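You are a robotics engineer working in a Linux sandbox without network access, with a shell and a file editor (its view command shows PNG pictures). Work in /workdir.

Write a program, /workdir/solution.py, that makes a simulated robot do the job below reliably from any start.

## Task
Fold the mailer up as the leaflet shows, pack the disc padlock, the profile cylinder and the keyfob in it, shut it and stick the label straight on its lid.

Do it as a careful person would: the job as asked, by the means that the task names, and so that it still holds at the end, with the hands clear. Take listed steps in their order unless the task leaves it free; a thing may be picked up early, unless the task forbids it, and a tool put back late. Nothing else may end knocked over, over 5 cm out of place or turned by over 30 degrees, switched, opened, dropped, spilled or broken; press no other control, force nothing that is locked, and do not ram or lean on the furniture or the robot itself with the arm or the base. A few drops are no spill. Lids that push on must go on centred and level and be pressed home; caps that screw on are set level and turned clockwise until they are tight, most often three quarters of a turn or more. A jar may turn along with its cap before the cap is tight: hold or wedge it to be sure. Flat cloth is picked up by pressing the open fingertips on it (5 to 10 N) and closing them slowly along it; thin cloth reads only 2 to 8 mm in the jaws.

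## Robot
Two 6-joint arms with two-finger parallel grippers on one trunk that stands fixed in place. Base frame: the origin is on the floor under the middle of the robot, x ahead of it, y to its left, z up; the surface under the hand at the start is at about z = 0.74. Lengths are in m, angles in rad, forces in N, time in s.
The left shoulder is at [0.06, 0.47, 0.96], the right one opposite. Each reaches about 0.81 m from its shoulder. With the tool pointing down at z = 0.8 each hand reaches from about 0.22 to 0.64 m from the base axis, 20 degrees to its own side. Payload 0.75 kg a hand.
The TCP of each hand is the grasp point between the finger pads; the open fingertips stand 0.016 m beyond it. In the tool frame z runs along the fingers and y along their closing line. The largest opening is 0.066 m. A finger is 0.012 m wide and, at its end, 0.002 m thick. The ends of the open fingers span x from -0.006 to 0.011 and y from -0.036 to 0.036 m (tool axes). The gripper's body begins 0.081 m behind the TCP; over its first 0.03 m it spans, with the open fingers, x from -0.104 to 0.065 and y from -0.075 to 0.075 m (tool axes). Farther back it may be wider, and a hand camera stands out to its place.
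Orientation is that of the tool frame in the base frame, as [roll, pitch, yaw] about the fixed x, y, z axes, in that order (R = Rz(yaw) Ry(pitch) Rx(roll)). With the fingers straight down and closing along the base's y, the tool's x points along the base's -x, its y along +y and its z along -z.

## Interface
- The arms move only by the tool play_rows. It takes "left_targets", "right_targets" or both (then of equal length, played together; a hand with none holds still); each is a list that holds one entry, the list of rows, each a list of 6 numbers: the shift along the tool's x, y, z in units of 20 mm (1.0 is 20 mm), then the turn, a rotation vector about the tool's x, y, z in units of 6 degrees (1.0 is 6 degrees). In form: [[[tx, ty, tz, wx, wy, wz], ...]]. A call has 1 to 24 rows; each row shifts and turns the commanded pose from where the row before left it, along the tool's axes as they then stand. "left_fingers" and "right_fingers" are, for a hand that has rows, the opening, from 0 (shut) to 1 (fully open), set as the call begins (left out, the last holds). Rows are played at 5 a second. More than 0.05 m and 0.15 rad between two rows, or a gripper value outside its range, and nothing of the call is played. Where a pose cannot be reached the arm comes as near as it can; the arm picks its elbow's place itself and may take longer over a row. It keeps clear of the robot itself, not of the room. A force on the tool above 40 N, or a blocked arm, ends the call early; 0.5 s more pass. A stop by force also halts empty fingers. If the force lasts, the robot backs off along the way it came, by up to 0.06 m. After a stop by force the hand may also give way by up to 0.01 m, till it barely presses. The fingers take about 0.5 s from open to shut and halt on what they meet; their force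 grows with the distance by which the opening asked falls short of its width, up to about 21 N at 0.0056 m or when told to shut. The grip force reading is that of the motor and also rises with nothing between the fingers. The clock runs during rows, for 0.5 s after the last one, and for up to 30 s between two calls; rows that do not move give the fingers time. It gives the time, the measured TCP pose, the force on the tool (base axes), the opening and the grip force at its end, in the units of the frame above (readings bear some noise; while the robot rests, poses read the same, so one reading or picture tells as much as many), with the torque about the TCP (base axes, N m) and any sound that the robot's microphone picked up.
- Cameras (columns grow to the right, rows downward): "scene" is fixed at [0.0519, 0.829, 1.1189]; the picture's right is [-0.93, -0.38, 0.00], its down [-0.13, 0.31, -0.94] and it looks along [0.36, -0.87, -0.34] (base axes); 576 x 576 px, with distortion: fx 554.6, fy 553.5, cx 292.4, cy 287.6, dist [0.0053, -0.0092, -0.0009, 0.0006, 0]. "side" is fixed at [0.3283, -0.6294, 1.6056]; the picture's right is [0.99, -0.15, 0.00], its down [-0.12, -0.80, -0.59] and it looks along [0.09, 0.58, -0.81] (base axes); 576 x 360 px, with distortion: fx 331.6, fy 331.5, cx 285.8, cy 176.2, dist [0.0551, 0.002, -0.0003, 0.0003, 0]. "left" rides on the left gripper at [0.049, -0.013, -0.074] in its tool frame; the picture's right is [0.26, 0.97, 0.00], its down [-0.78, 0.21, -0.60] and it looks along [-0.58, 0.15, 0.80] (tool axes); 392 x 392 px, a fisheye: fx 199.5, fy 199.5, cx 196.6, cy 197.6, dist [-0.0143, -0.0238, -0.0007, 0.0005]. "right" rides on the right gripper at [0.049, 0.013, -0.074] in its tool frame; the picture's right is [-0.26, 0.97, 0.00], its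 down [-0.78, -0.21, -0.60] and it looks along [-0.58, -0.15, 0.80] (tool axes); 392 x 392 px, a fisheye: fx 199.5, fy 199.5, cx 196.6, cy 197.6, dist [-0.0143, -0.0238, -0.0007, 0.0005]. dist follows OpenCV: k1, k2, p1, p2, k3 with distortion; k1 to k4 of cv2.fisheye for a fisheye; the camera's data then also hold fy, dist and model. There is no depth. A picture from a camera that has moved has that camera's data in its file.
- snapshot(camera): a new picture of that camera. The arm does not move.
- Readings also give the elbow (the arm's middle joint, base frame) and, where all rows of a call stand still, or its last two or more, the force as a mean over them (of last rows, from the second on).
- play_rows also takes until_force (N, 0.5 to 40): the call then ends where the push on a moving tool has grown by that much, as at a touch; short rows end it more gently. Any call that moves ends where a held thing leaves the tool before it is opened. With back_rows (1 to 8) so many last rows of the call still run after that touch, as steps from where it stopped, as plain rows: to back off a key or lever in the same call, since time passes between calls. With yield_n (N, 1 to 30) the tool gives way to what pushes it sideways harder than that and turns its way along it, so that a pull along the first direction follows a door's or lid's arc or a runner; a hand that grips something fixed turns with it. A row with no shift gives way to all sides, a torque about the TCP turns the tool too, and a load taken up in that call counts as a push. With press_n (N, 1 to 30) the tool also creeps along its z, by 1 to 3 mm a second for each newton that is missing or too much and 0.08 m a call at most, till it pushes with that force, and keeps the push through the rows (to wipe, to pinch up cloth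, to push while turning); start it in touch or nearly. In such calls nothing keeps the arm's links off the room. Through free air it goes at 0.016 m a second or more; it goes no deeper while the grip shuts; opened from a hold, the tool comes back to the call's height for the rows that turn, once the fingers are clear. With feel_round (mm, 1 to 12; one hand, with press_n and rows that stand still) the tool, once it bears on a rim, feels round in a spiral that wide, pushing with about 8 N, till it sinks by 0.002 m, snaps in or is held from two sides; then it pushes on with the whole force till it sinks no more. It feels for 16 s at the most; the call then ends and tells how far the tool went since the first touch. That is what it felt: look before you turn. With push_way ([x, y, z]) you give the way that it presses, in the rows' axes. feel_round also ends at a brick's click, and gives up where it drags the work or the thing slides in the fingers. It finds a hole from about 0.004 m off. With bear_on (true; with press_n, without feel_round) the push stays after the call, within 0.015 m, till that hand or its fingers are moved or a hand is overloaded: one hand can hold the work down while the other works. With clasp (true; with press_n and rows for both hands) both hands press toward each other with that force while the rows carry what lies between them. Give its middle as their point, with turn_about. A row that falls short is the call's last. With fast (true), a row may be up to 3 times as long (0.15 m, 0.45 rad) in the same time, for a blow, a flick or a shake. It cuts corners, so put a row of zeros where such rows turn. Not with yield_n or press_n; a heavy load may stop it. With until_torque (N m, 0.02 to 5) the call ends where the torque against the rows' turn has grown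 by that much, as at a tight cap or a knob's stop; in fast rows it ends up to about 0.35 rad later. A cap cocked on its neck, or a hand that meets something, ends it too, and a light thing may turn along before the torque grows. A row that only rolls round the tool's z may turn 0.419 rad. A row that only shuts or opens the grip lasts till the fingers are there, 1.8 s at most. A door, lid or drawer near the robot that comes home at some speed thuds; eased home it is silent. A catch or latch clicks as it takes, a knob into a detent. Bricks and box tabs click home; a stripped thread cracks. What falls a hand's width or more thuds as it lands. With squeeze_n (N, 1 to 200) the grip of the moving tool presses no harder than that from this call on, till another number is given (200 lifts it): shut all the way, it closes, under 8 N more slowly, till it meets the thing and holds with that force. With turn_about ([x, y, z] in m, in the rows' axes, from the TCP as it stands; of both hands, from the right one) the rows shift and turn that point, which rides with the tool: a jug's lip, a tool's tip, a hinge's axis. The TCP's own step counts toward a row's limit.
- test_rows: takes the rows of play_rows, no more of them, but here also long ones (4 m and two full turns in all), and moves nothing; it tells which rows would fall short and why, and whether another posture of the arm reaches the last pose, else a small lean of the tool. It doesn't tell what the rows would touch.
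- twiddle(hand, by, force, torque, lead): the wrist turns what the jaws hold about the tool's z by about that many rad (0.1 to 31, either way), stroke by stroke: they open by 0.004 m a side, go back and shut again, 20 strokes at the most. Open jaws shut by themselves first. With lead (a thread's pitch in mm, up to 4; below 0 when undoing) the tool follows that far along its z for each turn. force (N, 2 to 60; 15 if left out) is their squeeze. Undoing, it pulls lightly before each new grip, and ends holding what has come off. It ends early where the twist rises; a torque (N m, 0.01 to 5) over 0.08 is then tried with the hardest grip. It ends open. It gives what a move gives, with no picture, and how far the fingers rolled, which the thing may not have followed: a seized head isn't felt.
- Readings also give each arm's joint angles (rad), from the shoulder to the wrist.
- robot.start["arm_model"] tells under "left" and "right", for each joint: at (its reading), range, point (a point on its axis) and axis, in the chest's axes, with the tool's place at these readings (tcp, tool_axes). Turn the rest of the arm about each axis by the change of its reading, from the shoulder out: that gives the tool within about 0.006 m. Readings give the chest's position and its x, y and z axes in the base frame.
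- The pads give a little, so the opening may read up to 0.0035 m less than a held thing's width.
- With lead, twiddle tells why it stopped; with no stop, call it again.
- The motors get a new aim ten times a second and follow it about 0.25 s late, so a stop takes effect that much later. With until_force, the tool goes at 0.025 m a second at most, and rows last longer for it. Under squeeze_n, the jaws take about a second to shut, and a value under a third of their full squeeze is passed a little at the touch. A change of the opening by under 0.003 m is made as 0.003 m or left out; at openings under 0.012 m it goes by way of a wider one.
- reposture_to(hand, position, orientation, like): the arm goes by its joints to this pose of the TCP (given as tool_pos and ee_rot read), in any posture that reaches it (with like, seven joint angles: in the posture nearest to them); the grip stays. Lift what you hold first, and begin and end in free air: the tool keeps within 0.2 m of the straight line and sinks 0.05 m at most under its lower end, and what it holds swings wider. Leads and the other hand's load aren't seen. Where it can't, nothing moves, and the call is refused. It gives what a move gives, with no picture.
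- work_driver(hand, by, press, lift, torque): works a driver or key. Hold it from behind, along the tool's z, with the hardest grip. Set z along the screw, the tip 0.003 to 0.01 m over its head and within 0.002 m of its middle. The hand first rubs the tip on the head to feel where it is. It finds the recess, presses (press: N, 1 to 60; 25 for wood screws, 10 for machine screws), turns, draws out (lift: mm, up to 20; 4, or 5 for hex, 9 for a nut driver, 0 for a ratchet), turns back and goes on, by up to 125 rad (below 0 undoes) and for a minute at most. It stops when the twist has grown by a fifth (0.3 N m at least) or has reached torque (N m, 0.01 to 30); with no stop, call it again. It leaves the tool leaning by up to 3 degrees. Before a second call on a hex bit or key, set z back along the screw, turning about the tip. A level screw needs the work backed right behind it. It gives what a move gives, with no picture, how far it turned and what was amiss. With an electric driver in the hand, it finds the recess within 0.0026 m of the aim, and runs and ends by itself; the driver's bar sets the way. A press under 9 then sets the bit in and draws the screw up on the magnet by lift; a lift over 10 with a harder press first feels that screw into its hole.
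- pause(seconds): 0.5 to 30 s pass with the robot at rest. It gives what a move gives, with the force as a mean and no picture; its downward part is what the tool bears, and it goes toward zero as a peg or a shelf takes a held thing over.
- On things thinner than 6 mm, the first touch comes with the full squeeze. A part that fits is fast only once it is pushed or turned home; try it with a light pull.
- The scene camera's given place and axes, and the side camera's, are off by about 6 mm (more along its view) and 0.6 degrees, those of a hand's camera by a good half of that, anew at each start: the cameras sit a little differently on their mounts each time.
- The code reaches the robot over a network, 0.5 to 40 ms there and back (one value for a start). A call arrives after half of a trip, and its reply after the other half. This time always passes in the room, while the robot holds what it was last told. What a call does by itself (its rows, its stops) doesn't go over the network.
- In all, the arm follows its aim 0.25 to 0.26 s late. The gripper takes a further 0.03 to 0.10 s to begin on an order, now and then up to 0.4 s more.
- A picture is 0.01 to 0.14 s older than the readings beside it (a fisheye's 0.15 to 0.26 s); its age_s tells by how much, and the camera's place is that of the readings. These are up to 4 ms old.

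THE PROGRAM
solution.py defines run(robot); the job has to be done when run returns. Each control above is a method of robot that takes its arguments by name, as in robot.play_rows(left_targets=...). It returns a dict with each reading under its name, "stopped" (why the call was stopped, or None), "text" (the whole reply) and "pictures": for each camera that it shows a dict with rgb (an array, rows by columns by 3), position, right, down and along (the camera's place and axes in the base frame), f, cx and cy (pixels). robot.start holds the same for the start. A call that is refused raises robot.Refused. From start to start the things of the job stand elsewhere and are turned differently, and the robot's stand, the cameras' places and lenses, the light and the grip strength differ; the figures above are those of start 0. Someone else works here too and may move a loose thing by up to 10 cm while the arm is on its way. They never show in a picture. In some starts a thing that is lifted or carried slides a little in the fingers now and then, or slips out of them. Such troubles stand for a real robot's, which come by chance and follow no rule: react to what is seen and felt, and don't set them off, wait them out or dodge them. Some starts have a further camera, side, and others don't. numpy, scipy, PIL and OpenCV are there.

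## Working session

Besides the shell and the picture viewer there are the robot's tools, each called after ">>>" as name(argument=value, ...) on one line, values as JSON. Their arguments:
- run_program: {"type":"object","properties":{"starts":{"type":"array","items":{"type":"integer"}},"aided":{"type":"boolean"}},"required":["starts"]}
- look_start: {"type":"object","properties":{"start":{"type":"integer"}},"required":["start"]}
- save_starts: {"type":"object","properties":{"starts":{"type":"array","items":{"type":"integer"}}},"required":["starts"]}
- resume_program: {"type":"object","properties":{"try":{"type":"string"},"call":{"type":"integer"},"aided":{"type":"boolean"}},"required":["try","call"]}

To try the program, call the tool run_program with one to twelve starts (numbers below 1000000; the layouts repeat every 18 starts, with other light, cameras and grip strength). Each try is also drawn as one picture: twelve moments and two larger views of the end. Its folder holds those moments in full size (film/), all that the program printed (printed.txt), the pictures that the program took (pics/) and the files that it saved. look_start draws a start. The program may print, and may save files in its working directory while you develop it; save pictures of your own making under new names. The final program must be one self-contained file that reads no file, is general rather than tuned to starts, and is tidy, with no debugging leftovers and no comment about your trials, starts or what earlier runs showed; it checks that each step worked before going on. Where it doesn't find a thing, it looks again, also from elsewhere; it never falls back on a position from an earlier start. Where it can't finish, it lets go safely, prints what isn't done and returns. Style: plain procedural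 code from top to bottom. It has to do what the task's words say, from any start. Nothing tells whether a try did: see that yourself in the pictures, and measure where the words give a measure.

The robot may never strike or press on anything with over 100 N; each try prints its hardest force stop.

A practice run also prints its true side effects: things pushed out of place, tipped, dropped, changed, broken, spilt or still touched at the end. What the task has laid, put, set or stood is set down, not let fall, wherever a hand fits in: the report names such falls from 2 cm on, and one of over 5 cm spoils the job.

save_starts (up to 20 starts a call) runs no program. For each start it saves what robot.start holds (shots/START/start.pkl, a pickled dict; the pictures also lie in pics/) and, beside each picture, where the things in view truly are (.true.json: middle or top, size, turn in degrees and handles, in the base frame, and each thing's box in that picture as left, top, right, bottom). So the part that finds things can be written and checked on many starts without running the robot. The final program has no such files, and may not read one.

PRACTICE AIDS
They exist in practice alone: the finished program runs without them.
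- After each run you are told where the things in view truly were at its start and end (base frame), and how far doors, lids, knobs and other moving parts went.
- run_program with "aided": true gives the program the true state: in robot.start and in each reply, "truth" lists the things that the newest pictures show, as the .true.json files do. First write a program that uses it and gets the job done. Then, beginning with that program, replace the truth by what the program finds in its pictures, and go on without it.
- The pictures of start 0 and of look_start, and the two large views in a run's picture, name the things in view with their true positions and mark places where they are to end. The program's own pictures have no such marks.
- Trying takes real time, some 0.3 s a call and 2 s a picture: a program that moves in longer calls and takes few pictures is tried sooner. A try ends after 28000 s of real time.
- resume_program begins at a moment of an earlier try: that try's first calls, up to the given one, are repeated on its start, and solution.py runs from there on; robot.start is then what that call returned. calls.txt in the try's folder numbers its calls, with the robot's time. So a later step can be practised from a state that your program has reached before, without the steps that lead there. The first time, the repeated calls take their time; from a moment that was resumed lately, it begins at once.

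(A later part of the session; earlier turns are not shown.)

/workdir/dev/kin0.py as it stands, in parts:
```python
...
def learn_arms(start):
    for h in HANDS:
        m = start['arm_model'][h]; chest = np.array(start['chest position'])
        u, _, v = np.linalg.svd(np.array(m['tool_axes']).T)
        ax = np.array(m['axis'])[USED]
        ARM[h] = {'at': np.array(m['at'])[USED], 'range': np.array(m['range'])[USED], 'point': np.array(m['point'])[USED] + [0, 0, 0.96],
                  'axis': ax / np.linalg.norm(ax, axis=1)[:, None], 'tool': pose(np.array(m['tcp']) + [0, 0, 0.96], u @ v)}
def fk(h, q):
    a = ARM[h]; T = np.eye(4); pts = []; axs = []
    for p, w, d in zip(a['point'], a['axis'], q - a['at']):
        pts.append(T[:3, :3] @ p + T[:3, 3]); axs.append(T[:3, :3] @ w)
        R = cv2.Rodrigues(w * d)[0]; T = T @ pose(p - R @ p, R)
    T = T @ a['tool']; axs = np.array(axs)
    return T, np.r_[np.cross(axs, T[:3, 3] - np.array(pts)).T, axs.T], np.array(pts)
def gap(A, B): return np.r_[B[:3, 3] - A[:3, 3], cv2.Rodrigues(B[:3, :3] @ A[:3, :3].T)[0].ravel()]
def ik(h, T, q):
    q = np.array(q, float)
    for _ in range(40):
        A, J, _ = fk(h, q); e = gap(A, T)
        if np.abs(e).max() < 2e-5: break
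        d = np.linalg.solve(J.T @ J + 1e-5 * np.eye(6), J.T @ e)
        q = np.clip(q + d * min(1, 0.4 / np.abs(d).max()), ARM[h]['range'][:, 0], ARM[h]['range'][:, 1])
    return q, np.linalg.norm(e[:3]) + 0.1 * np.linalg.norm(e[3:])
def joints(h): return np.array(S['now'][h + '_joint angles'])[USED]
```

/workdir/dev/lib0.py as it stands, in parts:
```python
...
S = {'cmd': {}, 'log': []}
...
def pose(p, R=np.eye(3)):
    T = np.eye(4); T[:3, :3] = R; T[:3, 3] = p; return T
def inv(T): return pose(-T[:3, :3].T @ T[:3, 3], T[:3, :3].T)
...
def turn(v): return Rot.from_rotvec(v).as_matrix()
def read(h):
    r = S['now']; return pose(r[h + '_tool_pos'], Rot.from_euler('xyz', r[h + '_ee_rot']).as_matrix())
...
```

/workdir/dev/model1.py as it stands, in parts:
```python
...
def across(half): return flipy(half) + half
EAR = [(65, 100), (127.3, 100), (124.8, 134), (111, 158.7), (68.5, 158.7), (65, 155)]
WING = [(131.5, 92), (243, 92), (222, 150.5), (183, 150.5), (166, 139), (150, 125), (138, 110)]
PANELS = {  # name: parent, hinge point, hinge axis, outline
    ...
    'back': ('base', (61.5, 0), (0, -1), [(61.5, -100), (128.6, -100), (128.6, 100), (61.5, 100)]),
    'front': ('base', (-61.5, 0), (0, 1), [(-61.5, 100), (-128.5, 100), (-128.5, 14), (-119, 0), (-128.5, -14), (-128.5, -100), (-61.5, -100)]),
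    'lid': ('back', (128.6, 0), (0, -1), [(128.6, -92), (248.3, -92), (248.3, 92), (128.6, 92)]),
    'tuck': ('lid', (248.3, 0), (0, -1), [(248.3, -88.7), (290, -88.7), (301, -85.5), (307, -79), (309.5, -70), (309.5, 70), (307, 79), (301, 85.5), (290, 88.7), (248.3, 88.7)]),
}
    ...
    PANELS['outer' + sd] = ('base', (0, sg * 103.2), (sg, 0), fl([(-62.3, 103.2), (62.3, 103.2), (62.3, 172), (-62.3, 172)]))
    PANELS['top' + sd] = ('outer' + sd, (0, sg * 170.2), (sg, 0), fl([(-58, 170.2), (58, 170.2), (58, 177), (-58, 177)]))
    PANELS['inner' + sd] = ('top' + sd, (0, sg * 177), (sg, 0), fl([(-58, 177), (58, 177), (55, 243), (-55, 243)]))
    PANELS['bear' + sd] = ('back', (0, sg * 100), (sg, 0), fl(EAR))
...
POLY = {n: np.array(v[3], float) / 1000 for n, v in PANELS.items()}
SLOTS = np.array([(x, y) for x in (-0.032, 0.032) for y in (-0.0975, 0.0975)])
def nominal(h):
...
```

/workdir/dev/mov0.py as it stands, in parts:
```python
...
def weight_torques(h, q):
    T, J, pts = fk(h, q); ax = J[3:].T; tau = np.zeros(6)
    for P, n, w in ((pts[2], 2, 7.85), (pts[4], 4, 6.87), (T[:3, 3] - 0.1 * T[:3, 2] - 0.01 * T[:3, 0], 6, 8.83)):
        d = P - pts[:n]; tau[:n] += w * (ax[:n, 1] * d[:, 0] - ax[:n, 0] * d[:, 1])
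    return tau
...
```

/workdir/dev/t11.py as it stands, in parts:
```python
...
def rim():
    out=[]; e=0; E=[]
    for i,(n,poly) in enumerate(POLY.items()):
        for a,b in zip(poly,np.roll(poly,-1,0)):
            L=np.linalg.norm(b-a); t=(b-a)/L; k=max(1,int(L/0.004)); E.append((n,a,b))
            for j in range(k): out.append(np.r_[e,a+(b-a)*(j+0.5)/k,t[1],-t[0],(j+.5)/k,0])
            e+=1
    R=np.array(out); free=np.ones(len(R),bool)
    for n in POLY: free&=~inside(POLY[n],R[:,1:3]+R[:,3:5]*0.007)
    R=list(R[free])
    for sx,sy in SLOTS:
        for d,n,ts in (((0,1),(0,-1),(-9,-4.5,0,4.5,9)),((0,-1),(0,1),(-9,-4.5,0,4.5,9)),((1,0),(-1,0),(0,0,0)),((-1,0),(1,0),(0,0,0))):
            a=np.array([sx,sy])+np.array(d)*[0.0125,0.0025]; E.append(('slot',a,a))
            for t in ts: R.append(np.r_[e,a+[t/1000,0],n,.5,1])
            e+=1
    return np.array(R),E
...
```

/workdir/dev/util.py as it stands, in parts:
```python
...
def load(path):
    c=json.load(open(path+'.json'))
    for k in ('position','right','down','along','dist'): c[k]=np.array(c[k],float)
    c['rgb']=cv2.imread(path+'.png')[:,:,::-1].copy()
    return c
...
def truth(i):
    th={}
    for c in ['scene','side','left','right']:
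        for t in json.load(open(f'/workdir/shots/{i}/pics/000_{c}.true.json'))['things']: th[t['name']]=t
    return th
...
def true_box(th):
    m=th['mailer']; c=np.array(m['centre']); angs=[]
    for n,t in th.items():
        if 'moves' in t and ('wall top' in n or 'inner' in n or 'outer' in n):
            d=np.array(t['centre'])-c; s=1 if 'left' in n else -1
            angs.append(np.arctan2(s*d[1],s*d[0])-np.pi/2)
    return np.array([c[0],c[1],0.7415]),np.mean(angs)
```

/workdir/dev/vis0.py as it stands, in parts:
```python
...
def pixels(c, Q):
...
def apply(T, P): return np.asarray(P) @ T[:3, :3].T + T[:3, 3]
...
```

View /workdir/v/a.png

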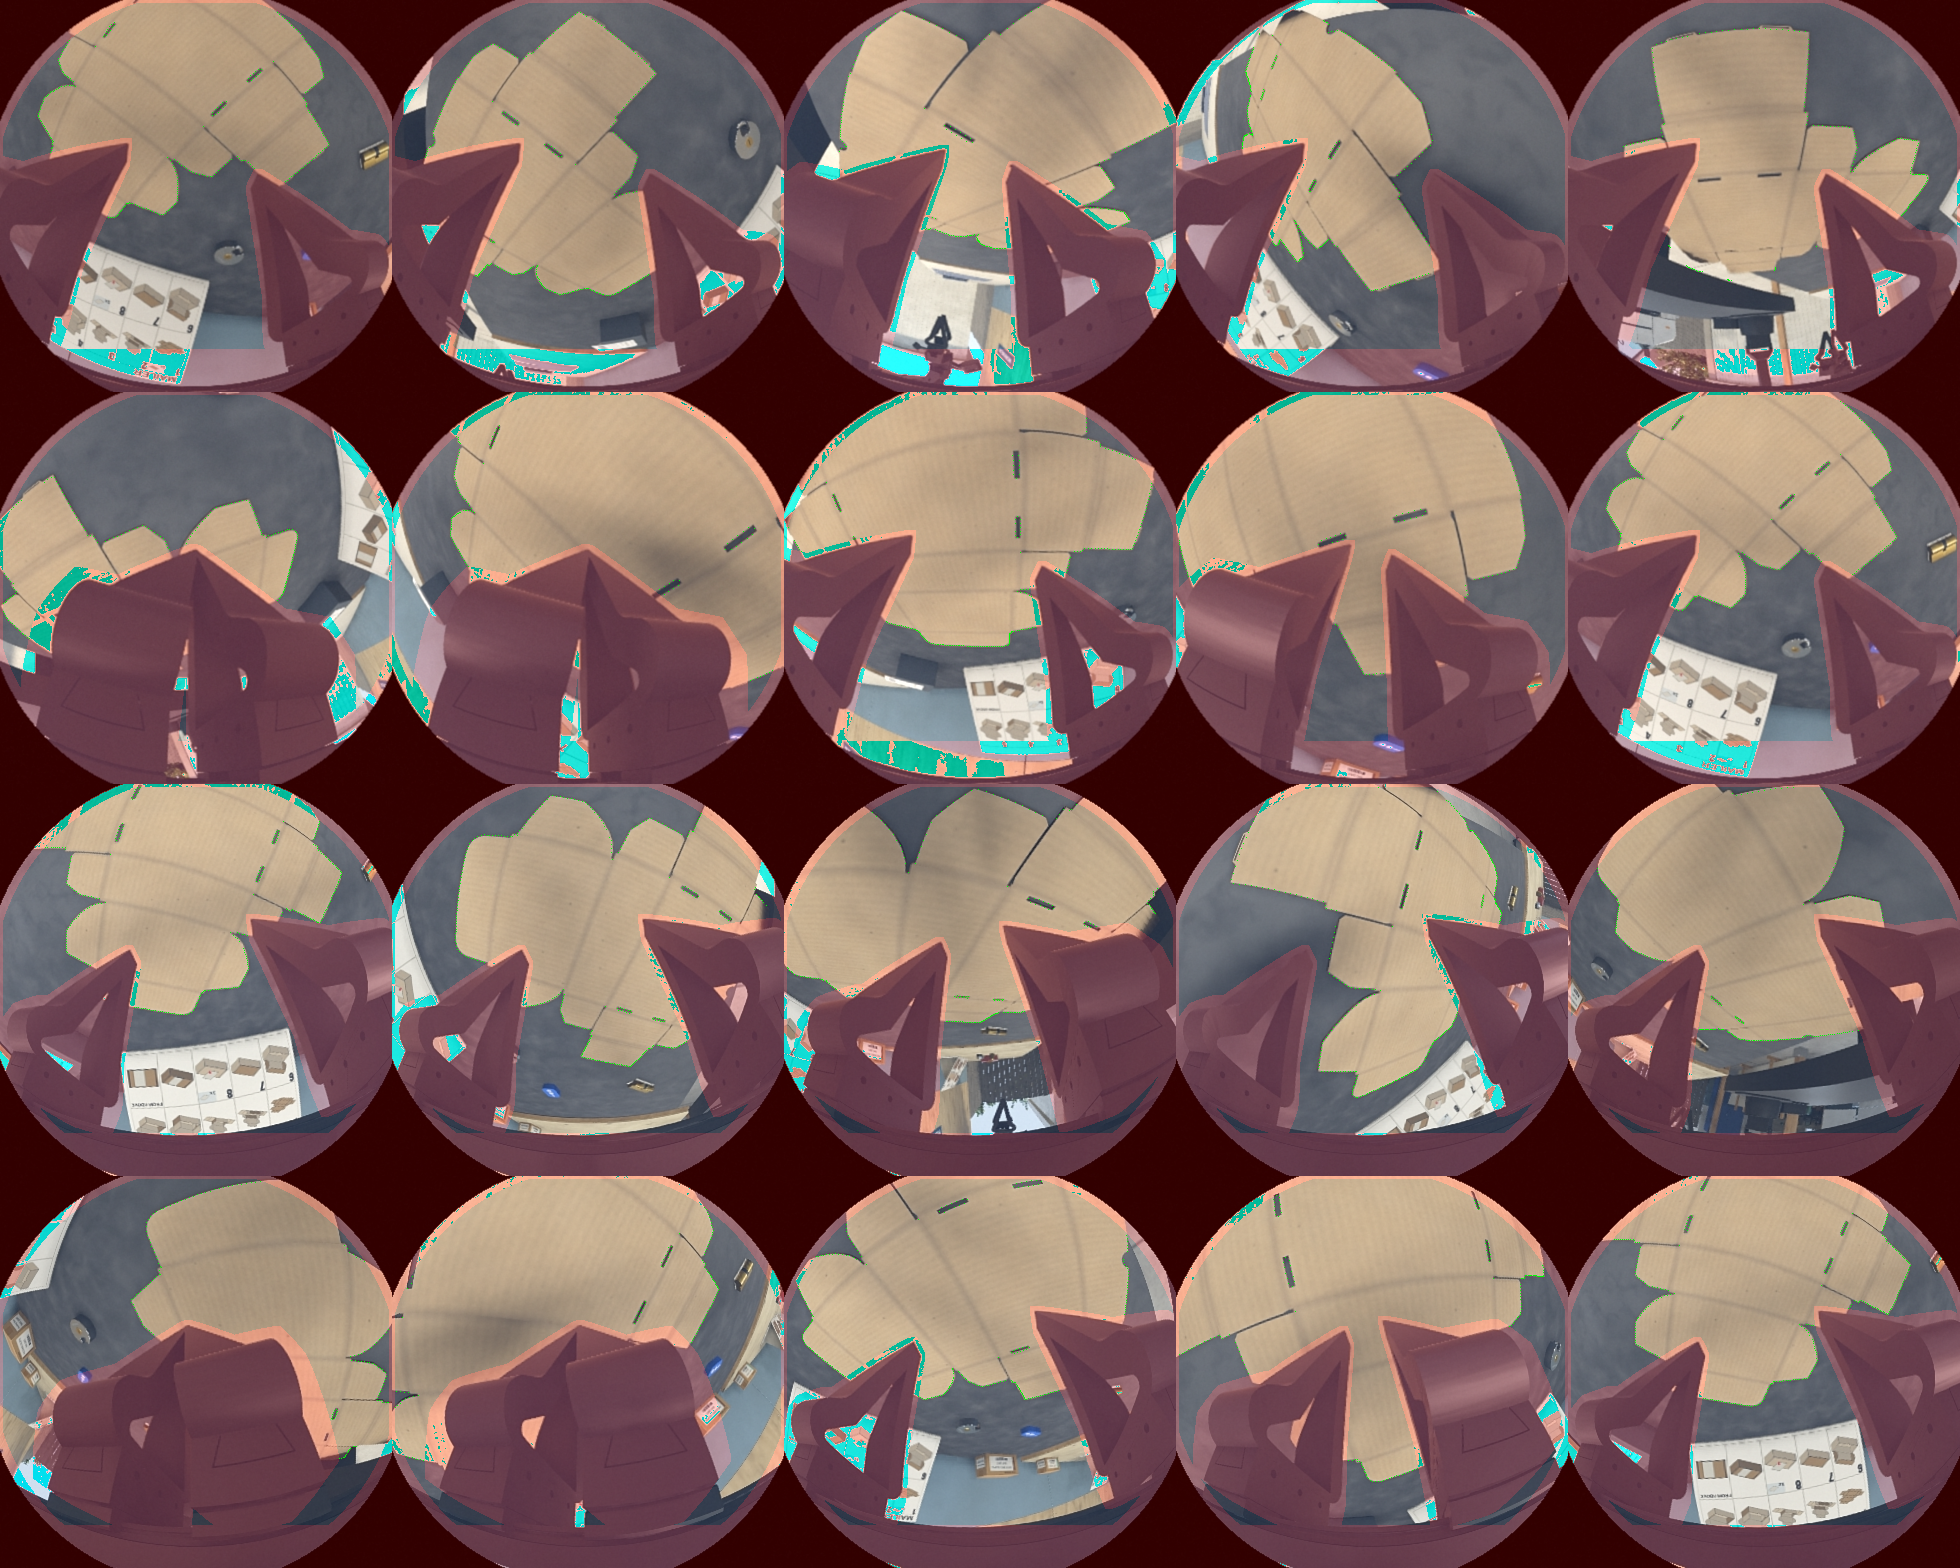

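```bash
cd /workdir/dev && python3 - <<'EOF'
s=open('model1.py').read()
s=s.replace("EAR = [(65, 100), (127.3, 100), (124.8, 134), (111, 158.7), (68.5, 158.7), (65, 155)]","EAR = [(65, 100), (127, 100), (124.4, 133.8), (110.7, 158.4), (68.5, 158.4), (65, 155)]")
s=s.replace("(222, 150.5), (183, 150.5), (166, 139), (150, 125), (138, 110)]","(222, 150.6), (183, 150.6), (165.5, 139.7), (149, 126), (137.3, 110.5)]")
s=s.replace("[(248.3, -88.7), (290, -88.7), (301, -85.5), (307, -79), (309.5, -70), (309.5, 70), (307, 79), (301, 85.5), (290, 88.7), (248.3, 88.7)]","[(248.3, -88), (290, -88), (300.5, -84.7), (306.3, -78.3), (309.6, -70), (309.6, 70), (306.3, 78.3), (300.5, 84.7), (290, 88), (248.3, 88)]")
s=s.replace("(-58, 177), (58, 177), (55, 243), (-55, 243)","(-58.4, 177), (58.4, 177), (55.4, 243), (-55.4, 243)").replace("(-58, 170.2), (58, 170.2), (58, 177), (-58, 177)","(-58.4, 170.2), (58.4, 170.2), (58.4, 177), (-58.4, 177)").replace("62.3","62.6")
s=s.replace("(-0.032, 0.032)","(-0.0323, 0.0323)").replace("(-128.5, 14), (-119, 0), (-128.5, -14)","(-128.5, 12), (-120, 8), (-117.5, 0), (-120, -8), (-128.5, -12)")
open('model1.py','w').write(s)
s=open('t11.py').read().replace("[0.0125,0.0025]","[0.0128,0.0024]"); open('t11.py','w').write(s)
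EOF
python3 t11.py | head -3
cat > t12.py <<'EOF'
for f in ('lib0','vis0','grip0','kin0','model1','mov0'): exec(open(f+'.py').read())
from scipy.optimize import least_squares
out=pickle.load(open('/workdir/v/fits2.pkl','rb'))
import sys
for j in range(8):
    V=out[j*10:j*10+10]; h=V[0]['h']; st=V[0]['st']; learn_arms(pickle.load(open(f'/workdir/shots/{st}/start.pkl','rb')))
    prev=None
    for o in V:
        S['now']=o['now']; o['q']=ik(h,read(h),joints(h))[0]; o['tau']=weight_torques(h,o['q']); o['Tm']=o['B']@inv(o['T'])@inv(o['C'])
        o['way']=np.sign(o['q']-prev) if prev is not None else np.zeros(6); prev=o['q']
        # information matrix of the view
        def r6(x): return ((pixels(o['c'],apply(inv(pose(o['Tm'][:3,3]+x[:3],turn(x[3:])@o['Tm'][:3,:3])@o['C'])@o['B'],o['P']))-o['tgt'])*o['n']).sum(1)
        J=np.stack([(r6(np.eye(6)[i]*1e-5)-r6(np.zeros(6)))/1e-5 for i in range(6)],1)[abs(o['r'])<1]
        cov=np.linalg.inv(J.T@J+1e-6*np.eye(6))*1.0+np.diag([.0007]*3+[.003]*3)**2; o['W']=np.linalg.cholesky(np.linalg.inv(cov)).T
    for mode in ('off','off+tool','off+sag','off+base','off+base+tool+sag'):
        def pred(x,o):
            T=fk(h,o['q']+x[:6]+x[18:24]*o['tau'])[0]
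            return pose(x[12:15],turn(x[15:18]))@T@pose(x[6:9],turn(x[9:12]))
        sig=np.r_[[.1]*6,np.array([.003]*3+[.05]*3)*(1 if 'tool' in mode else 1e-4),np.array([.005]*3+[.01]*3)*(1 if 'base' in mode else 1e-4),np.array([.01,.01,.01,.05,.05,.05])*(1 if 'sag' in mode else 1e-4)]
        def res(z): return np.concatenate([o['W']@gap(o['Tm'],pred(z*sig,o)) for o in V]+[z])
        r=least_squares(res,np.zeros(24),loss='cauchy',f_scale=2); x=r.x*sig
        G=np.array([gap(o['Tm'],pred(x,o)) for o in V])
        print(st,h[0],mode,'cost %.0f'%r.cost,'pos',np.round(np.linalg.norm(G[:,:3],axis=1)*1000,1),'rot %.2f'%np.median(np.degrees(np.linalg.norm(G[:,3:],axis=1))),'off',np.round(np.degrees(x[:6]),1), ('tool',np.round(x[6:9]*1000,1),np.round(np.degrees(x[9:12]),1)) if mode=='off+tool' else '',np.round(x[18:]*1000,1) if mode=='off+sag' else '')
EOF
python3 t12.py
```

```text
[0.13 0.14 0.15 0.23 0.36 0.13 0.15 0.19 0.12 0.15 0.22 0.2  0.17 0.16 0.16 0.22 0.12 0.19 0.17 0.23 0.23 0.15 0.22 0.22 0.23 0.2  0.2  0.19 0.13 0.25 0.21 0.18 0.21 0.21 0.16 0.2  0.16 0.19 0.14
 0.22 0.19 0.25 0.17 0.14 0.17 0.15 0.13 0.15 0.2  0.21 0.13 0.18 0.2  0.18 0.25 0.19 0.13 0.22 0.11 0.13 0.19 0.2  0.24 0.26 0.21 0.12 0.16 0.12 0.17 0.18 0.17 0.21 0.26 0.28 0.26 0.19 0.26 0.2
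 0.13 0.17]
1 l off cost 83 pos [2.7 4.8 1.  2.3 8.  5.  2.  1.3 2.2 2.7] rot 0.68 off [-0.2  1.3 -1.7 -2.6  3.5 -1.4]  
1 l off+tool cost 51 pos [1.  0.9 2.  2.1 4.8 3.1 1.4 2.2 1.1 1. ] rot 0.41 off [ 0.1  1.7 -1.8 -2.7  3.2 -0.8] ('tool', array([-2.9,  1.2, -3.4]), array([0.3, 0.3, 0.2])) 
1 l off+sag cost 71 pos [1.  3.7 1.9 1.4 7.8 4.2 3.1 0.4 2.5 0.9] rot 0.41 off [-0.3  1.  -0.  -2.4  3.8 -1.6]  [ -0.    1.2  -9.3 -12.   15.4 -16.5]
1 l off+base cost 45 pos [0.7 2.6 1.  1.2 7.4 2.3 1.2 1.1 2.1 0.8] rot 0.21 off [ 0.4 -0.3  0.3 -2.6  2.9 -0.7]  
1 l off+base+tool+sag cost 27 pos [0.5 0.6 1.  0.2 5.2 0.7 0.6 0.1 0.6 0.5] rot 0.08 off [ 0.2  0.5  0.1 -2.5  2.9 -0.6]  
1 r off cost 30 pos [3.2 1.6 1.7 0.7 2.  1.6 2.4 0.7 1.8 3.2] rot 0.25 off [ 1.3  0.7 -0.9 -3.3  0.5 -3.7]  
1 r off+tool cost 15 pos [1.8 1.  0.3 1.5 0.2 0.8 1.4 1.  0.5 2.1] rot 0.23 off [ 1.3  0.7 -0.8 -3.3  0.5 -3.1] ('tool', array([-1.7,  0.7, -0.3]), array([ 0.1, -0.1, -0.7])) 
1 r off+sag cost 29 pos [2.9 1.5 1.6 0.6 2.1 1.6 2.7 0.9 1.9 3. ] rot 0.24 off [ 1.3  0.5 -0.6 -3.4  0.5 -3.7]  [ 0.   0.5 -1.5 -7.2  6.2 55.8]
1 r off+base cost 24 pos [2.1 1.3 1.6 1.7 1.7 2.1 1.2 1.1 1.9 2.2] rot 0.26 off [ 0.8  0.3 -0.3 -3.1  0.4 -4.3]  
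1 r off+base+tool+sag cost 9 pos [0.9 0.3 0.3 0.7 0.4 0.4 1.  1.  0.7 1.2] rot 0.14 off [ 0.9 -0.4  0.3 -3.1  0.6 -3.4]  
8 l off cost 45 pos [2.3 3.9 1.1 3.4 2.2 2.7 2.3 1.3 2.4 2.2] rot 0.32 off [ 1.   1.  -1.1 -4.5  1.4 -1.6]  
8 l off+tool cost 22 pos [1.  1.1 1.3 0.8 0.5 2.9 2.1 1.4 0.4 0.8] rot 0.17 off [ 1.   1.3 -1.1 -4.6  1.1 -1.2] ('tool', array([-2.2,  0.2, -3.4]), array([-0. , -0. ,  0.3])) 
8 l off+sag cost 35 pos [1.1 3.2 0.5 2.9 1.8 1.7 3.5 0.8 2.6 1. ] rot 0.31 off [ 1.   0.2  0.7 -4.6  1.4 -1.6]  [ -0.    1.7  -8.4 -22.1  19.1  -6.3]
8 l off+base cost 26 pos [1.  2.5 1.  3.2 1.6 1.5 1.1 0.9 2.2 0.9] rot 0.16 off [ 0.8 -0.2  0.6 -4.5  1.  -1.5]  
8 l off+base+tool+sag cost 10 pos [0.7 0.9 0.7 0.7 0.3 1.4 1.3 0.2 0.1 0.6] rot 0.13 off [ 0.9  0.3  0.4 -4.3  1.1 -1.1]  
8 r off cost 37 pos [1.1 2.  2.3 1.6 2.7 4.4 1.2 2.  1.9 1. ] rot 0.29 off [-0.8 -1.   1.2  3.3 -2.1 -3.2]  
8 r off+tool cost 24 pos [0.8 1.  0.5 2.1 0.7 3.3 1.2 1.5 1.3 0.6] rot 0.28 off [-0.8 -1.2  1.4  3.2 -2.1 -2.6] ('tool', array([-1.1,  1.1,  0.5]), array([-0.2, -0.1, -0.6])) 
8 r off+sag cost 36 pos [1.2 1.8 1.9 2.7 2.5 4.  1.3 1.6 1.9 1.1] rot 0.25 off [-0.8 -1.4  1.3  3.3 -2.  -3.2]  [  0.    0.7  -0.5   8.   -7.3 -11.3]
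8 r off+base cost 24 pos [0.8 2.6 2.1 1.2 2.5 2.  1.1 0.7 1.9 0.8] rot 0.13 off [-0.6  0.  -0.   2.9 -2.  -3.2]  
8 r off+base+tool+sag cost 10 pos [0.2 0.9 0.5 0.9 0.1 2.1 0.9 0.5 0.6 0.2] rot 0.11 off [-0.6 -0.7  0.7  3.1 -1.9 -2.5]  
11 l off cost 25 pos [1.2 1.2 2.4 1.2 2.8 2.4 1.8 1.3 1.6 1.6] rot 0.20 off [ 0.4 -0.2  0.4 -0.3 -1.5 -0.5]  
11 l off+tool cost 10 pos [0.2 0.8 0.6 1.2 0.5 0.6 1.7 0.8 1.  0.6] rot 0.19 off [ 0.3 -0.4  0.7 -0.4 -1.5 -0.4] ('tool', array([-1.6, -0.7,  0.5]), array([ 0.1, -0.1,  0.1])) 
11 l off+sag cost 23 pos [1.1 1.2 2.1 1.5 2.7 2.4 1.8 1.2 1.6 1.4] rot 0.15 off [ 0.4 -0.8  0.6 -0.4 -1.5 -0.5]  [-0.   1.1 -1.1 -4.7 -2.2 33.3]
11 l off+base cost 22 pos [1.1 1.3 1.9 1.9 2.4 2.  1.5 0.6 2.  1.4] rot 0.18 off [ 0.2  0.2 -0.  -0.4 -1.4 -0.8]  
11 l off+base+tool+sag cost 7 pos [0.2 0.7 0.4 0.7 0.7 0.3 1.6 0.7 0.8 0.5] rot 0.17 off [ 0.2 -0.7  0.8 -0.4 -1.3 -0.5]  
11 r off cost 24 pos [0.7 2.4 1.5 0.6 2.8 2.3 1.2 1.9 1.2 1. ] rot 0.18 off [ 1.4  0.1  0.3 -3.8 -2.  -0. ]  
11 r off+tool cost 11 pos [1.  0.8 1.  1.1 0.5 0.6 0.5 1.1 0.2 0.5] rot 0.12 off [ 1.4 -0.   0.5 -3.7 -2.  -0.1] ('tool', array([-1.5,  0.8,  0.4]), array([ 0.1, -0.1, -0. ])) 
11 r off+sag cost 23 pos [1.1 2.4 1.2 1.1 2.5 1.9 1.5 2.  1.3 1.3] rot 0.13 off [ 1.4 -0.2  0.3 -3.9 -2.1 -0. ]  [  0.    0.5   0.1 -10.7   1.4  -0.7]
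11 r off+base cost 19 pos [0.8 2.1 0.9 1.5 2.1 2.  0.8 1.4 1.7 1.1] rot 0.11 off [ 0.9  0.3  0.2 -3.6 -2.  -0.6]  
11 r off+base+tool+sag cost 6 pos [0.7 0.5 0.8 0.8 0.9 0.7 0.4 0.6 0.3 0.4] rot 0.09 off [ 1.  -0.1  0.7 -3.5 -1.8 -0.5]  
14 l off cost 31 pos [1.2 2.5 1.8 1.6 1.8 2.1 1.2 0.9 2.6 0.8] rot 0.30 off [-0.9  0.3 -0.5  1.1  1.1  0.2]  
14 l off+tool cost 14 pos [0.7 0.7 1.  1.1 0.7 1.  0.9 0.9 0.9 0.8] rot 0.21 off [-0.8  0.4 -0.3  1.   1.   0.3] ('tool', array([-1.8,  0.3, -1.3]), array([ 0.1, -0.1, -0.1])) 
14 l off+sag cost 26 pos [1.1 2.6 1.4 3.3 1.1 2.  1.8 0.6 2.5 0.3] rot 0.25 off [-0.9  0.   0.3  0.9  1.2  0.2]  [  0.    0.6  -3.2 -24.6  -3.3  13.7]
14 l off+base cost 24 pos [1.1 2.3 2.  1.4 2.1 2.5 0.9 0.5 2.4 0.4] rot 0.19 off [-0.8  0.2 -0.   1.   0.9  0.6]  
14 l off+base+tool+sag cost 9 pos [0.7 1.  0.7 0.8 0.4 1.4 0.8 0.5 0.7 0.9] rot 0.16 off [-0.7  0.3  0.   0.9  1.   0.5]  
14 r off cost 62 pos [3.6 6.  0.9 3.4 3.1 5.2 1.3 1.7 2.3 4. ] rot 0.49 off [-0.9  0.8 -0.9 -0.6  2.9  0.6]  
14 r off+tool cost 35 pos [1.7 1.1 1.7 0.4 0.8 4.1 1.4 2.4 0.8 1.7] rot 0.37 off [-0.6  1.7 -1.5 -0.6  2.6  0.6] ('tool', array([-2.2, -0. , -6.3]), array([ 0. , -0. ,  0.2])) 
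14 r off+sag cost 52 pos [2.4 4.7 2.5 5.6 1.3 3.  2.4 1.4 3.2 2.8] rot 0.44 off [-0.8 -0.1  1.6 -0.7  3.   0.6]  [ -0.    1.9 -11.6 -24.7  14.5  13. ]
14 r off+base cost 27 pos [0.9 3.3 0.9 1.4 2.3 1.9 0.8 1.1 2.1 0.5] rot 0.25 off [-0.6  0.4  0.3 -0.5  2.4  1.4]  
14 r off+base+tool+sag cost 12 pos [1.  1.4 1.  0.3 0.5 1.  0.3 0.4 0.5 0.4] rot 0.19 off [-0.4  1.  -0.  -0.4  2.5  1.2]  
```

```bash
cd /workdir/dev && python3 - <<'EOF'
s=open('t12.py').read()
s=s.replace("('off','off+tool','off+sag','off+base','off+base+tool+sag')","('off+base','off+base+tool','off+base+rub')")
s=s.replace("T@pose(x[6:9],","T@pose(x[6:9]+[-0.0017,0,0],").replace("[.005]*3+[.01]*3","[.01]*3+[.00001]*3").replace("x[18:24]*o['tau']","x[18:24]*o['way']").replace("np.array([.01,.01,.01,.05,.05,.05])*(1 if 'sag'","np.array([.003]*6)*(1 if 'rub'")
s=s.replace("if mode=='off+tool' else ''","if 'tool' in mode else '','base',np.round(x[12:15]*1000,1)").replace("mode=='off+sag'","'rub' in mode").replace("[.003]*3+[.05]*3","[.001]*3+[.005]*3")
open('t13.py','w').write(s)
EOF
python3 t13.py
```

```text
1 l off+base cost 35 pos [0.6 0.7 0.9 0.9 5.3 0.8 0.6 0.7 0.6 0.7] rot 0.24 off [ 0.7  0.1  0.3 -2.5  2.9 -0.6]  base [11.4 -0.4 -0.1] 
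1 l off+base+tool cost 29 pos [0.7 0.6 1.  0.5 5.1 1.  0.7 0.3 0.5 0.7] rot 0.13 off [ 0.6  0.3  0.2 -2.6  2.8 -0.7] ('tool', array([-0.3,  0.3, -0.3]), array([0.2, 0.1, 0. ])) base [10.1 -1.   0.4] 
1 l off+base+rub cost 32 pos [0.6 0.9 0.6 0.8 4.7 0.6 0.6 0.5 0.1 1. ] rot 0.22 off [ 0.7 -0.1  0.5 -2.5  2.9 -0.7]  base [11.6 -1.4 -1. ] [ 0.8  0.2  0.3 -1.7  0.3  0. ]
1 r off+base cost 14 pos [1.8 0.4 0.6 0.7 1.  0.2 1.2 1.4 0.2 2.2] rot 0.25 off [ 0.9  0.2 -0.3 -3.2  0.4 -4.2]  base [-1.2  3.9 -0.7] 
1 r off+base+tool cost 11 pos [1.2 0.3 0.3 0.9 0.5 0.4 1.1 1.  0.7 1.5] rot 0.20 off [ 0.9  0.  -0.1 -3.2  0.5 -4.2] ('tool', array([ 0.2,  0.6, -1.1]), array([ 0.1, -0.1, -0. ])) base [ 0.3  4.3 -2.4] 
1 r off+base+rub cost 13 pos [1.8 0.3 0.6 0.7 1.1 0.2 1.1 1.3 0.2 2.1] rot 0.23 off [ 0.8  0.2 -0.3 -3.2  0.4 -4.2]  base [-1.4  4.  -0.7] [ 0.2 -0.2 -0.3 -0.1 -0.5  1.3]
8 l off+base cost 13 pos [0.9 1.5 0.9 1.2 0.2 1.  1.1 0.4 0.5 0.7] rot 0.21 off [ 1.3  0.2  0.2 -4.5  0.9 -1.3]  base [ 5.6 -1.6  0.1] 
8 l off+base+tool cost 12 pos [1.  1.2 0.8 1.  0.2 1.2 1.1 0.3 0.3 0.8] rot 0.22 off [ 1.4  0.2  0.3 -4.5  0.9 -1.3] ('tool', array([-0.1, -0.2, -0.6]), array([-0. , -0.1,  0. ])) base [ 6.1 -1.5 -0.5] 
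8 l off+base+rub cost 12 pos [0.9 1.4 0.9 1.2 0.1 1.  1.1 0.3 0.4 0.6] rot 0.19 off [ 1.3  0.2  0.2 -4.5  0.9 -1.3]  base [ 5.4 -1.7  0.2] [ 0.1 -0.2 -0.4 -1.  -0.3 -0.2]
8 r off+base cost 22 pos [1.1 0.6 1.8 1.4 1.4 3.9 1.3 1.  0.4 1.2] rot 0.18 off [-0.8 -0.6  0.4  3.2 -1.9 -3.1]  base [-3.9 -2.8 -1. ] 
8 r off+base+tool cost 16 pos [0.6 0.9 0.8 1.3 0.4 3.1 1.  1.3 0.7 0.6] rot 0.15 off [-0.8 -0.9  0.7  3.1 -1.9 -2.9] ('tool', array([ 0.2,  0.9, -0.8]), array([-0.1, -0. , -0. ])) base [-2.1 -2.4 -2.5] 
8 r off+base+rub cost 21 pos [1.  0.8 1.7 1.1 1.8 4.1 1.2 0.6 0.4 1.1] rot 0.17 off [-0.8 -0.8  0.5  3.2 -1.8 -3. ]  base [-3.2 -2.4 -1.5] [ 0.3  0.4  0.5 -0.9  0.1  0.3]
11 l off+base cost 12 pos [0.8 0.8 0.8 1.  1.  0.7 1.7 0.6 0.5 1.1] rot 0.21 off [ 0.1 -0.1  0.2 -0.3 -1.4 -0.8]  base [-3.3 -0.8  0.1] 
11 l off+base+tool cost 9 pos [0.5 0.8 0.6 1.1 0.7 0.6 1.7 0.5 0.8 0.8] rot 0.18 off [ 0.1 -0.2  0.3 -0.4 -1.4 -0.7] ('tool', array([ 0. , -0.3, -0.3]), array([ 0.1, -0.1,  0. ])) base [-2.4 -0.9 -0.3] 
11 l off+base+rub cost 11 pos [0.9 0.6 0.6 1.1 0.9 0.6 1.8 0.7 0.6 1.1] rot 0.20 off [ 0.1 -0.2  0.3 -0.3 -1.4 -0.8]  base [-3.1 -1.1 -0.2] [ 0.1  0.2 -0.2  0.1 -0.9  0.8]
11 r off+base cost 8 pos [1.2 0.7 0.8 0.8 1.  0.6 0.2 0.6 0.5 1. ] rot 0.14 off [ 0.9  0.3  0.2 -3.6 -2.  -0.6]  base [-4.7  2.5  0.6] 
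11 r off+base+tool cost 7 pos [1.  0.6 0.8 0.9 0.7 0.5 0.2 0.6 0.4 0.7] rot 0.09 off [ 0.9  0.2  0.2 -3.6 -2.  -0.6] ('tool', array([ 0.2,  0.3, -0.8]), array([ 0.1, -0.1, -0. ])) base [-3.9  2.8 -0.5] 
11 r off+base+rub cost 8 pos [1.2 0.8 0.7 0.8 1.  0.5 0.1 0.6 0.4 1. ] rot 0.13 off [ 0.9  0.2  0.3 -3.6 -2.  -0.6]  base [-4.5  2.8  0.2] [ 0.3  0.1 -0.2 -0.4 -0.2 -0.2]
14 l off+base cost 12 pos [0.5 1.2 1.  0.8 0.5 1.6 0.7 0.4 0.8 0.7] rot 0.24 off [-0.4 -0.1  0.   1.1  1.   0.7]  base [ 3.2  2.  -0.4] 
14 l off+base+tool cost 10 pos [0.6 1.1 0.7 0.8 0.5 1.5 0.8 0.4 0.7 0.8] rot 0.18 off [-0.4 -0.1  0.1  1.   1.   0.7] ('tool', array([-0.1, -0.2, -0.4]), array([ 0.1, -0.1, -0. ])) base [ 3.9  1.9 -0.7] 
14 l off+base+rub cost 11 pos [0.4 1.1 0.7 0.7 0.6 1.5 0.8 0.3 0.6 0.7] rot 0.24 off [-0.5 -0.2  0.2  1.1  1.   0.6]  base [ 3.7  1.4 -0.6] [ 0.3  0.1 -0.1 -0.4 -1.1 -0.1]
14 r off+base cost 18 pos [1.4 2.3 1.4 0.8 0.4 0.5 0.3 0.9 0.9 1.1] rot 0.29 off [ 0.1  0.5  0.1 -0.6  2.3  1.4]  base [ 9.1 -1.5  2.2] 
14 r off+base+tool cost 15 pos [1.5 2.1 1.2 0.5 0.4 0.5 0.3 0.8 0.6 1. ] rot 0.24 off [ 0.2  0.4  0.1 -0.6  2.4  1.5] ('tool', array([-0. ,  0.4, -0.5]), array([ 0.1, -0.1,  0. ])) base [10.2 -2.   1.5] 
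14 r off+base+rub cost 16 pos [1.6 2.2 1.2 0.7 0.4 0.5 0.2 0.6 0.5 0.9] rot 0.29 off [ 0.1  0.5  0.  -0.7  2.4  1.5]  base [ 9.1 -1.7  2.1] [ 0.2 -0.2 -0.3 -1.8  0.2  1.2]
```

```bash
cd /workdir/dev && python3 - <<'EOF'
import json
from util import *
th=truth(0)
for n,t in th.items():
    if 'right' in n or 'ear' in n: continue
    print({k:v for k,v in t.items() if k not in ('box',)})
j=json.load(open('/workdir/shots/0/pics/000_scene.true.json')); print([ (k,v) for k,v in j.items() if k!='things'])
for i in range(18):
    th=truth(i); p,a=true_box(th)
    print(i,np.round(p[:2],3),round(np.degrees(a)),[(np.round(th[n]['centre'][:2],2).tolist(),round(th[n].get('yaw',0))) for n in ('disc padlock','profile cylinder','keyfob','label')])
print(pickle.load(open('/workdir/shots/0/start.pkl','rb'))['arm_model']['left']['range'])
EOF
```

```text
{'name': 'mailer', 'centre': [0.303, -0.057, 0.741], 'size': [0.206, 0.123, 0.003], 'yaw': -99.0, 'tilt': 0, 'foot_top_z': [0.74, 0.743]}
{'name': 'disc padlock', 'centre': [0.339, 0.295, 0.749], 'size': [0.056, 0.058, 0.018], 'yaw': 136.0, 'tilt': 0, 'foot_top_z': [0.74, 0.758]}
{'name': 'mailer inside', 'top': [0.307, -0.058, 0.743], 'size': [0.162, 0.096], 'yaw': -99.0}
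{'name': 'profile cylinder', 'centre': [0.463, 0.396, 0.748], 'size': [0.07, 0.033, 0.017], 'yaw': 71.0, 'tilt': 0, 'foot_top_z': [0.74, 0.757]}
{'name': 'keyfob', 'centre': [0.546, 0.231, 0.748], 'size': [0.06, 0.036, 0.016], 'yaw': -11.0, 'tilt': 0, 'foot_top_z': [0.74, 0.756]}
{'name': 'label', 'centre': [0.437, -0.392, 0.815], 'size': [0.076, 0.114, 0.0], 'yaw': -122.0, 'tilt': 0, 'foot_top_z': [0.814, 0.816]}
{'name': 'mailer back wall', 'centre': [0.397, -0.072, 0.741], 'moves': 'turns', 'axis': [-0.15, -0.99, 0.0], 'pivot': [0.364, -0.066, 0.741], 'now': -0.0, 'shut_open': [90.0, 0.0]}
{'name': 'mailer left inner wall', 'centre': [0.335, 0.151, 0.741], 'handles': [[0.339, 0.176, 0.741]], 'moves': 'turns', 'axis': [0.99, -0.15, 0.0], 'pivot': [0.33, 0.118, 0.741], 'now': 0.0, 'shut_open': [90.0, 0.0]}
{'name': 'mailer front wall', 'centre': [0.209, -0.043, 0.741], 'moves': 'turns', 'axis': [0.15, 0.99, 0.0], 'pivot': [0.242, -0.048, 0.741], 'now': 0.0, 'shut_open': [90.0, 0.0]}
{'name': 'mailer left wall top', 'centre': [0.33, 0.115, 0.741], 'moves': 'turns', 'axis': [0.99, -0.15, 0.0], 'pivot': [0.329, 0.111, 0.741], 'now': 0.0, 'shut_open': [90.0, 0.0]}
[('time_s', 0.0)]
0 [ 0.303 -0.057] -9 [([0.34, 0.3], 136), ([0.46, 0.4], 71), ([0.55, 0.23], -11), ([0.44, -0.39], -122)]
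1 [0.328 0.007] -28 [([0.65, 0.17], 54), ([0.37, 0.35], 133), ([0.6, 0.35], -87), ([0.63, -0.39], -56)]
2 [ 0.292 -0.008] 27 [([0.58, 0.33], 41), ([0.44, 0.35], 134), ([0.49, 0.26], -22), ([0.57, -0.32], -121)]
3 [0.271 0.135] -15 [([0.44, 0.44], 42), ([0.48, 0.29], 109), ([0.6, 0.2], 162), ([0.53, -0.28], -101)]
4 [0.271 0.143] -10 [([0.4, 0.33], 36), ([0.44, 0.48], 145), ([0.56, 0.42], 130), ([0.46, -0.29], -71)]
5 [0.329 0.079] 12 [([0.54, 0.3], 28), ([0.52, 0.44], -169), ([0.65, 0.29], 92), ([0.46, -0.34], -91)]
6 [ 0.272 -0.008] -16 [([0.37, 0.32], -1), ([0.6, 0.25], -83), ([0.49, 0.14], -140), ([0.53, -0.34], -102)]
7 [ 0.292 -0.007] 36 [([0.28, 0.34], 102), ([0.42, 0.29], 34), ([0.59, 0.24], 98), ([0.43, -0.37], -93)]
8 [ 0.304 -0.038] -4 [([0.33, 0.38], 69), ([0.63, 0.3], -52), ([0.56, 0.17], 8), ([0.46, -0.37], -82)]
9 [0.303 0.05 ] 11 [([0.36, 0.4], 43), ([0.46, 0.34], 2), ([0.56, 0.3], -168), ([0.47, -0.32], -57)]
10 [0.297 0.062] -34 [([0.46, 0.39], -151), ([0.63, 0.4], 115), ([0.5, 0.3], -157), ([0.47, -0.33], -83)]
11 [0.343 0.02 ] 28 [([0.41, 0.39], 44), ([0.48, 0.3], 14), ([0.68, 0.32], -61), ([0.58, -0.31], -95)]
12 [0.336 0.004] 26 [([0.69, 0.4], -6), ([0.54, 0.3], 146), ([0.68, 0.22], 13), ([0.5, -0.33], -95)]
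13 [0.277 0.023] 3 [([0.25, 0.35], 103), ([0.49, 0.28], 80), ([0.61, 0.18], 89), ([0.45, -0.35], -114)]
14 [0.305 0.078] 7 [([0.53, 0.31], -169), ([0.41, 0.32], -10), ([0.63, 0.39], 85), ([0.62, -0.26], -101)]
15 [0.323 0.012] 32 [([0.5, 0.3], 32), ([0.26, 0.37], -112), ([0.63, 0.25], 68), ([0.42, -0.28], -121)]
16 [0.279 0.025] 1 [([0.32, 0.39], -54), ([0.5, 0.36], 54), ([0.48, 0.26], -86), ([0.48, -0.38], -125)]
17 [0.284 0.098] -33 [([0.46, 0.31], -139), ([0.62, 0.41], 127), ([0.62, 0.21], 121), ([0.52, -0.27], -94)]
[[-3.05433, 3.05433], [-1.81514, 1.22173], [0.0, 0.0], [0.03491, 3.10669], [-3.05433, 3.05433], [-1.8326, 2.19911], [-3.05433, 3.05433]]
```

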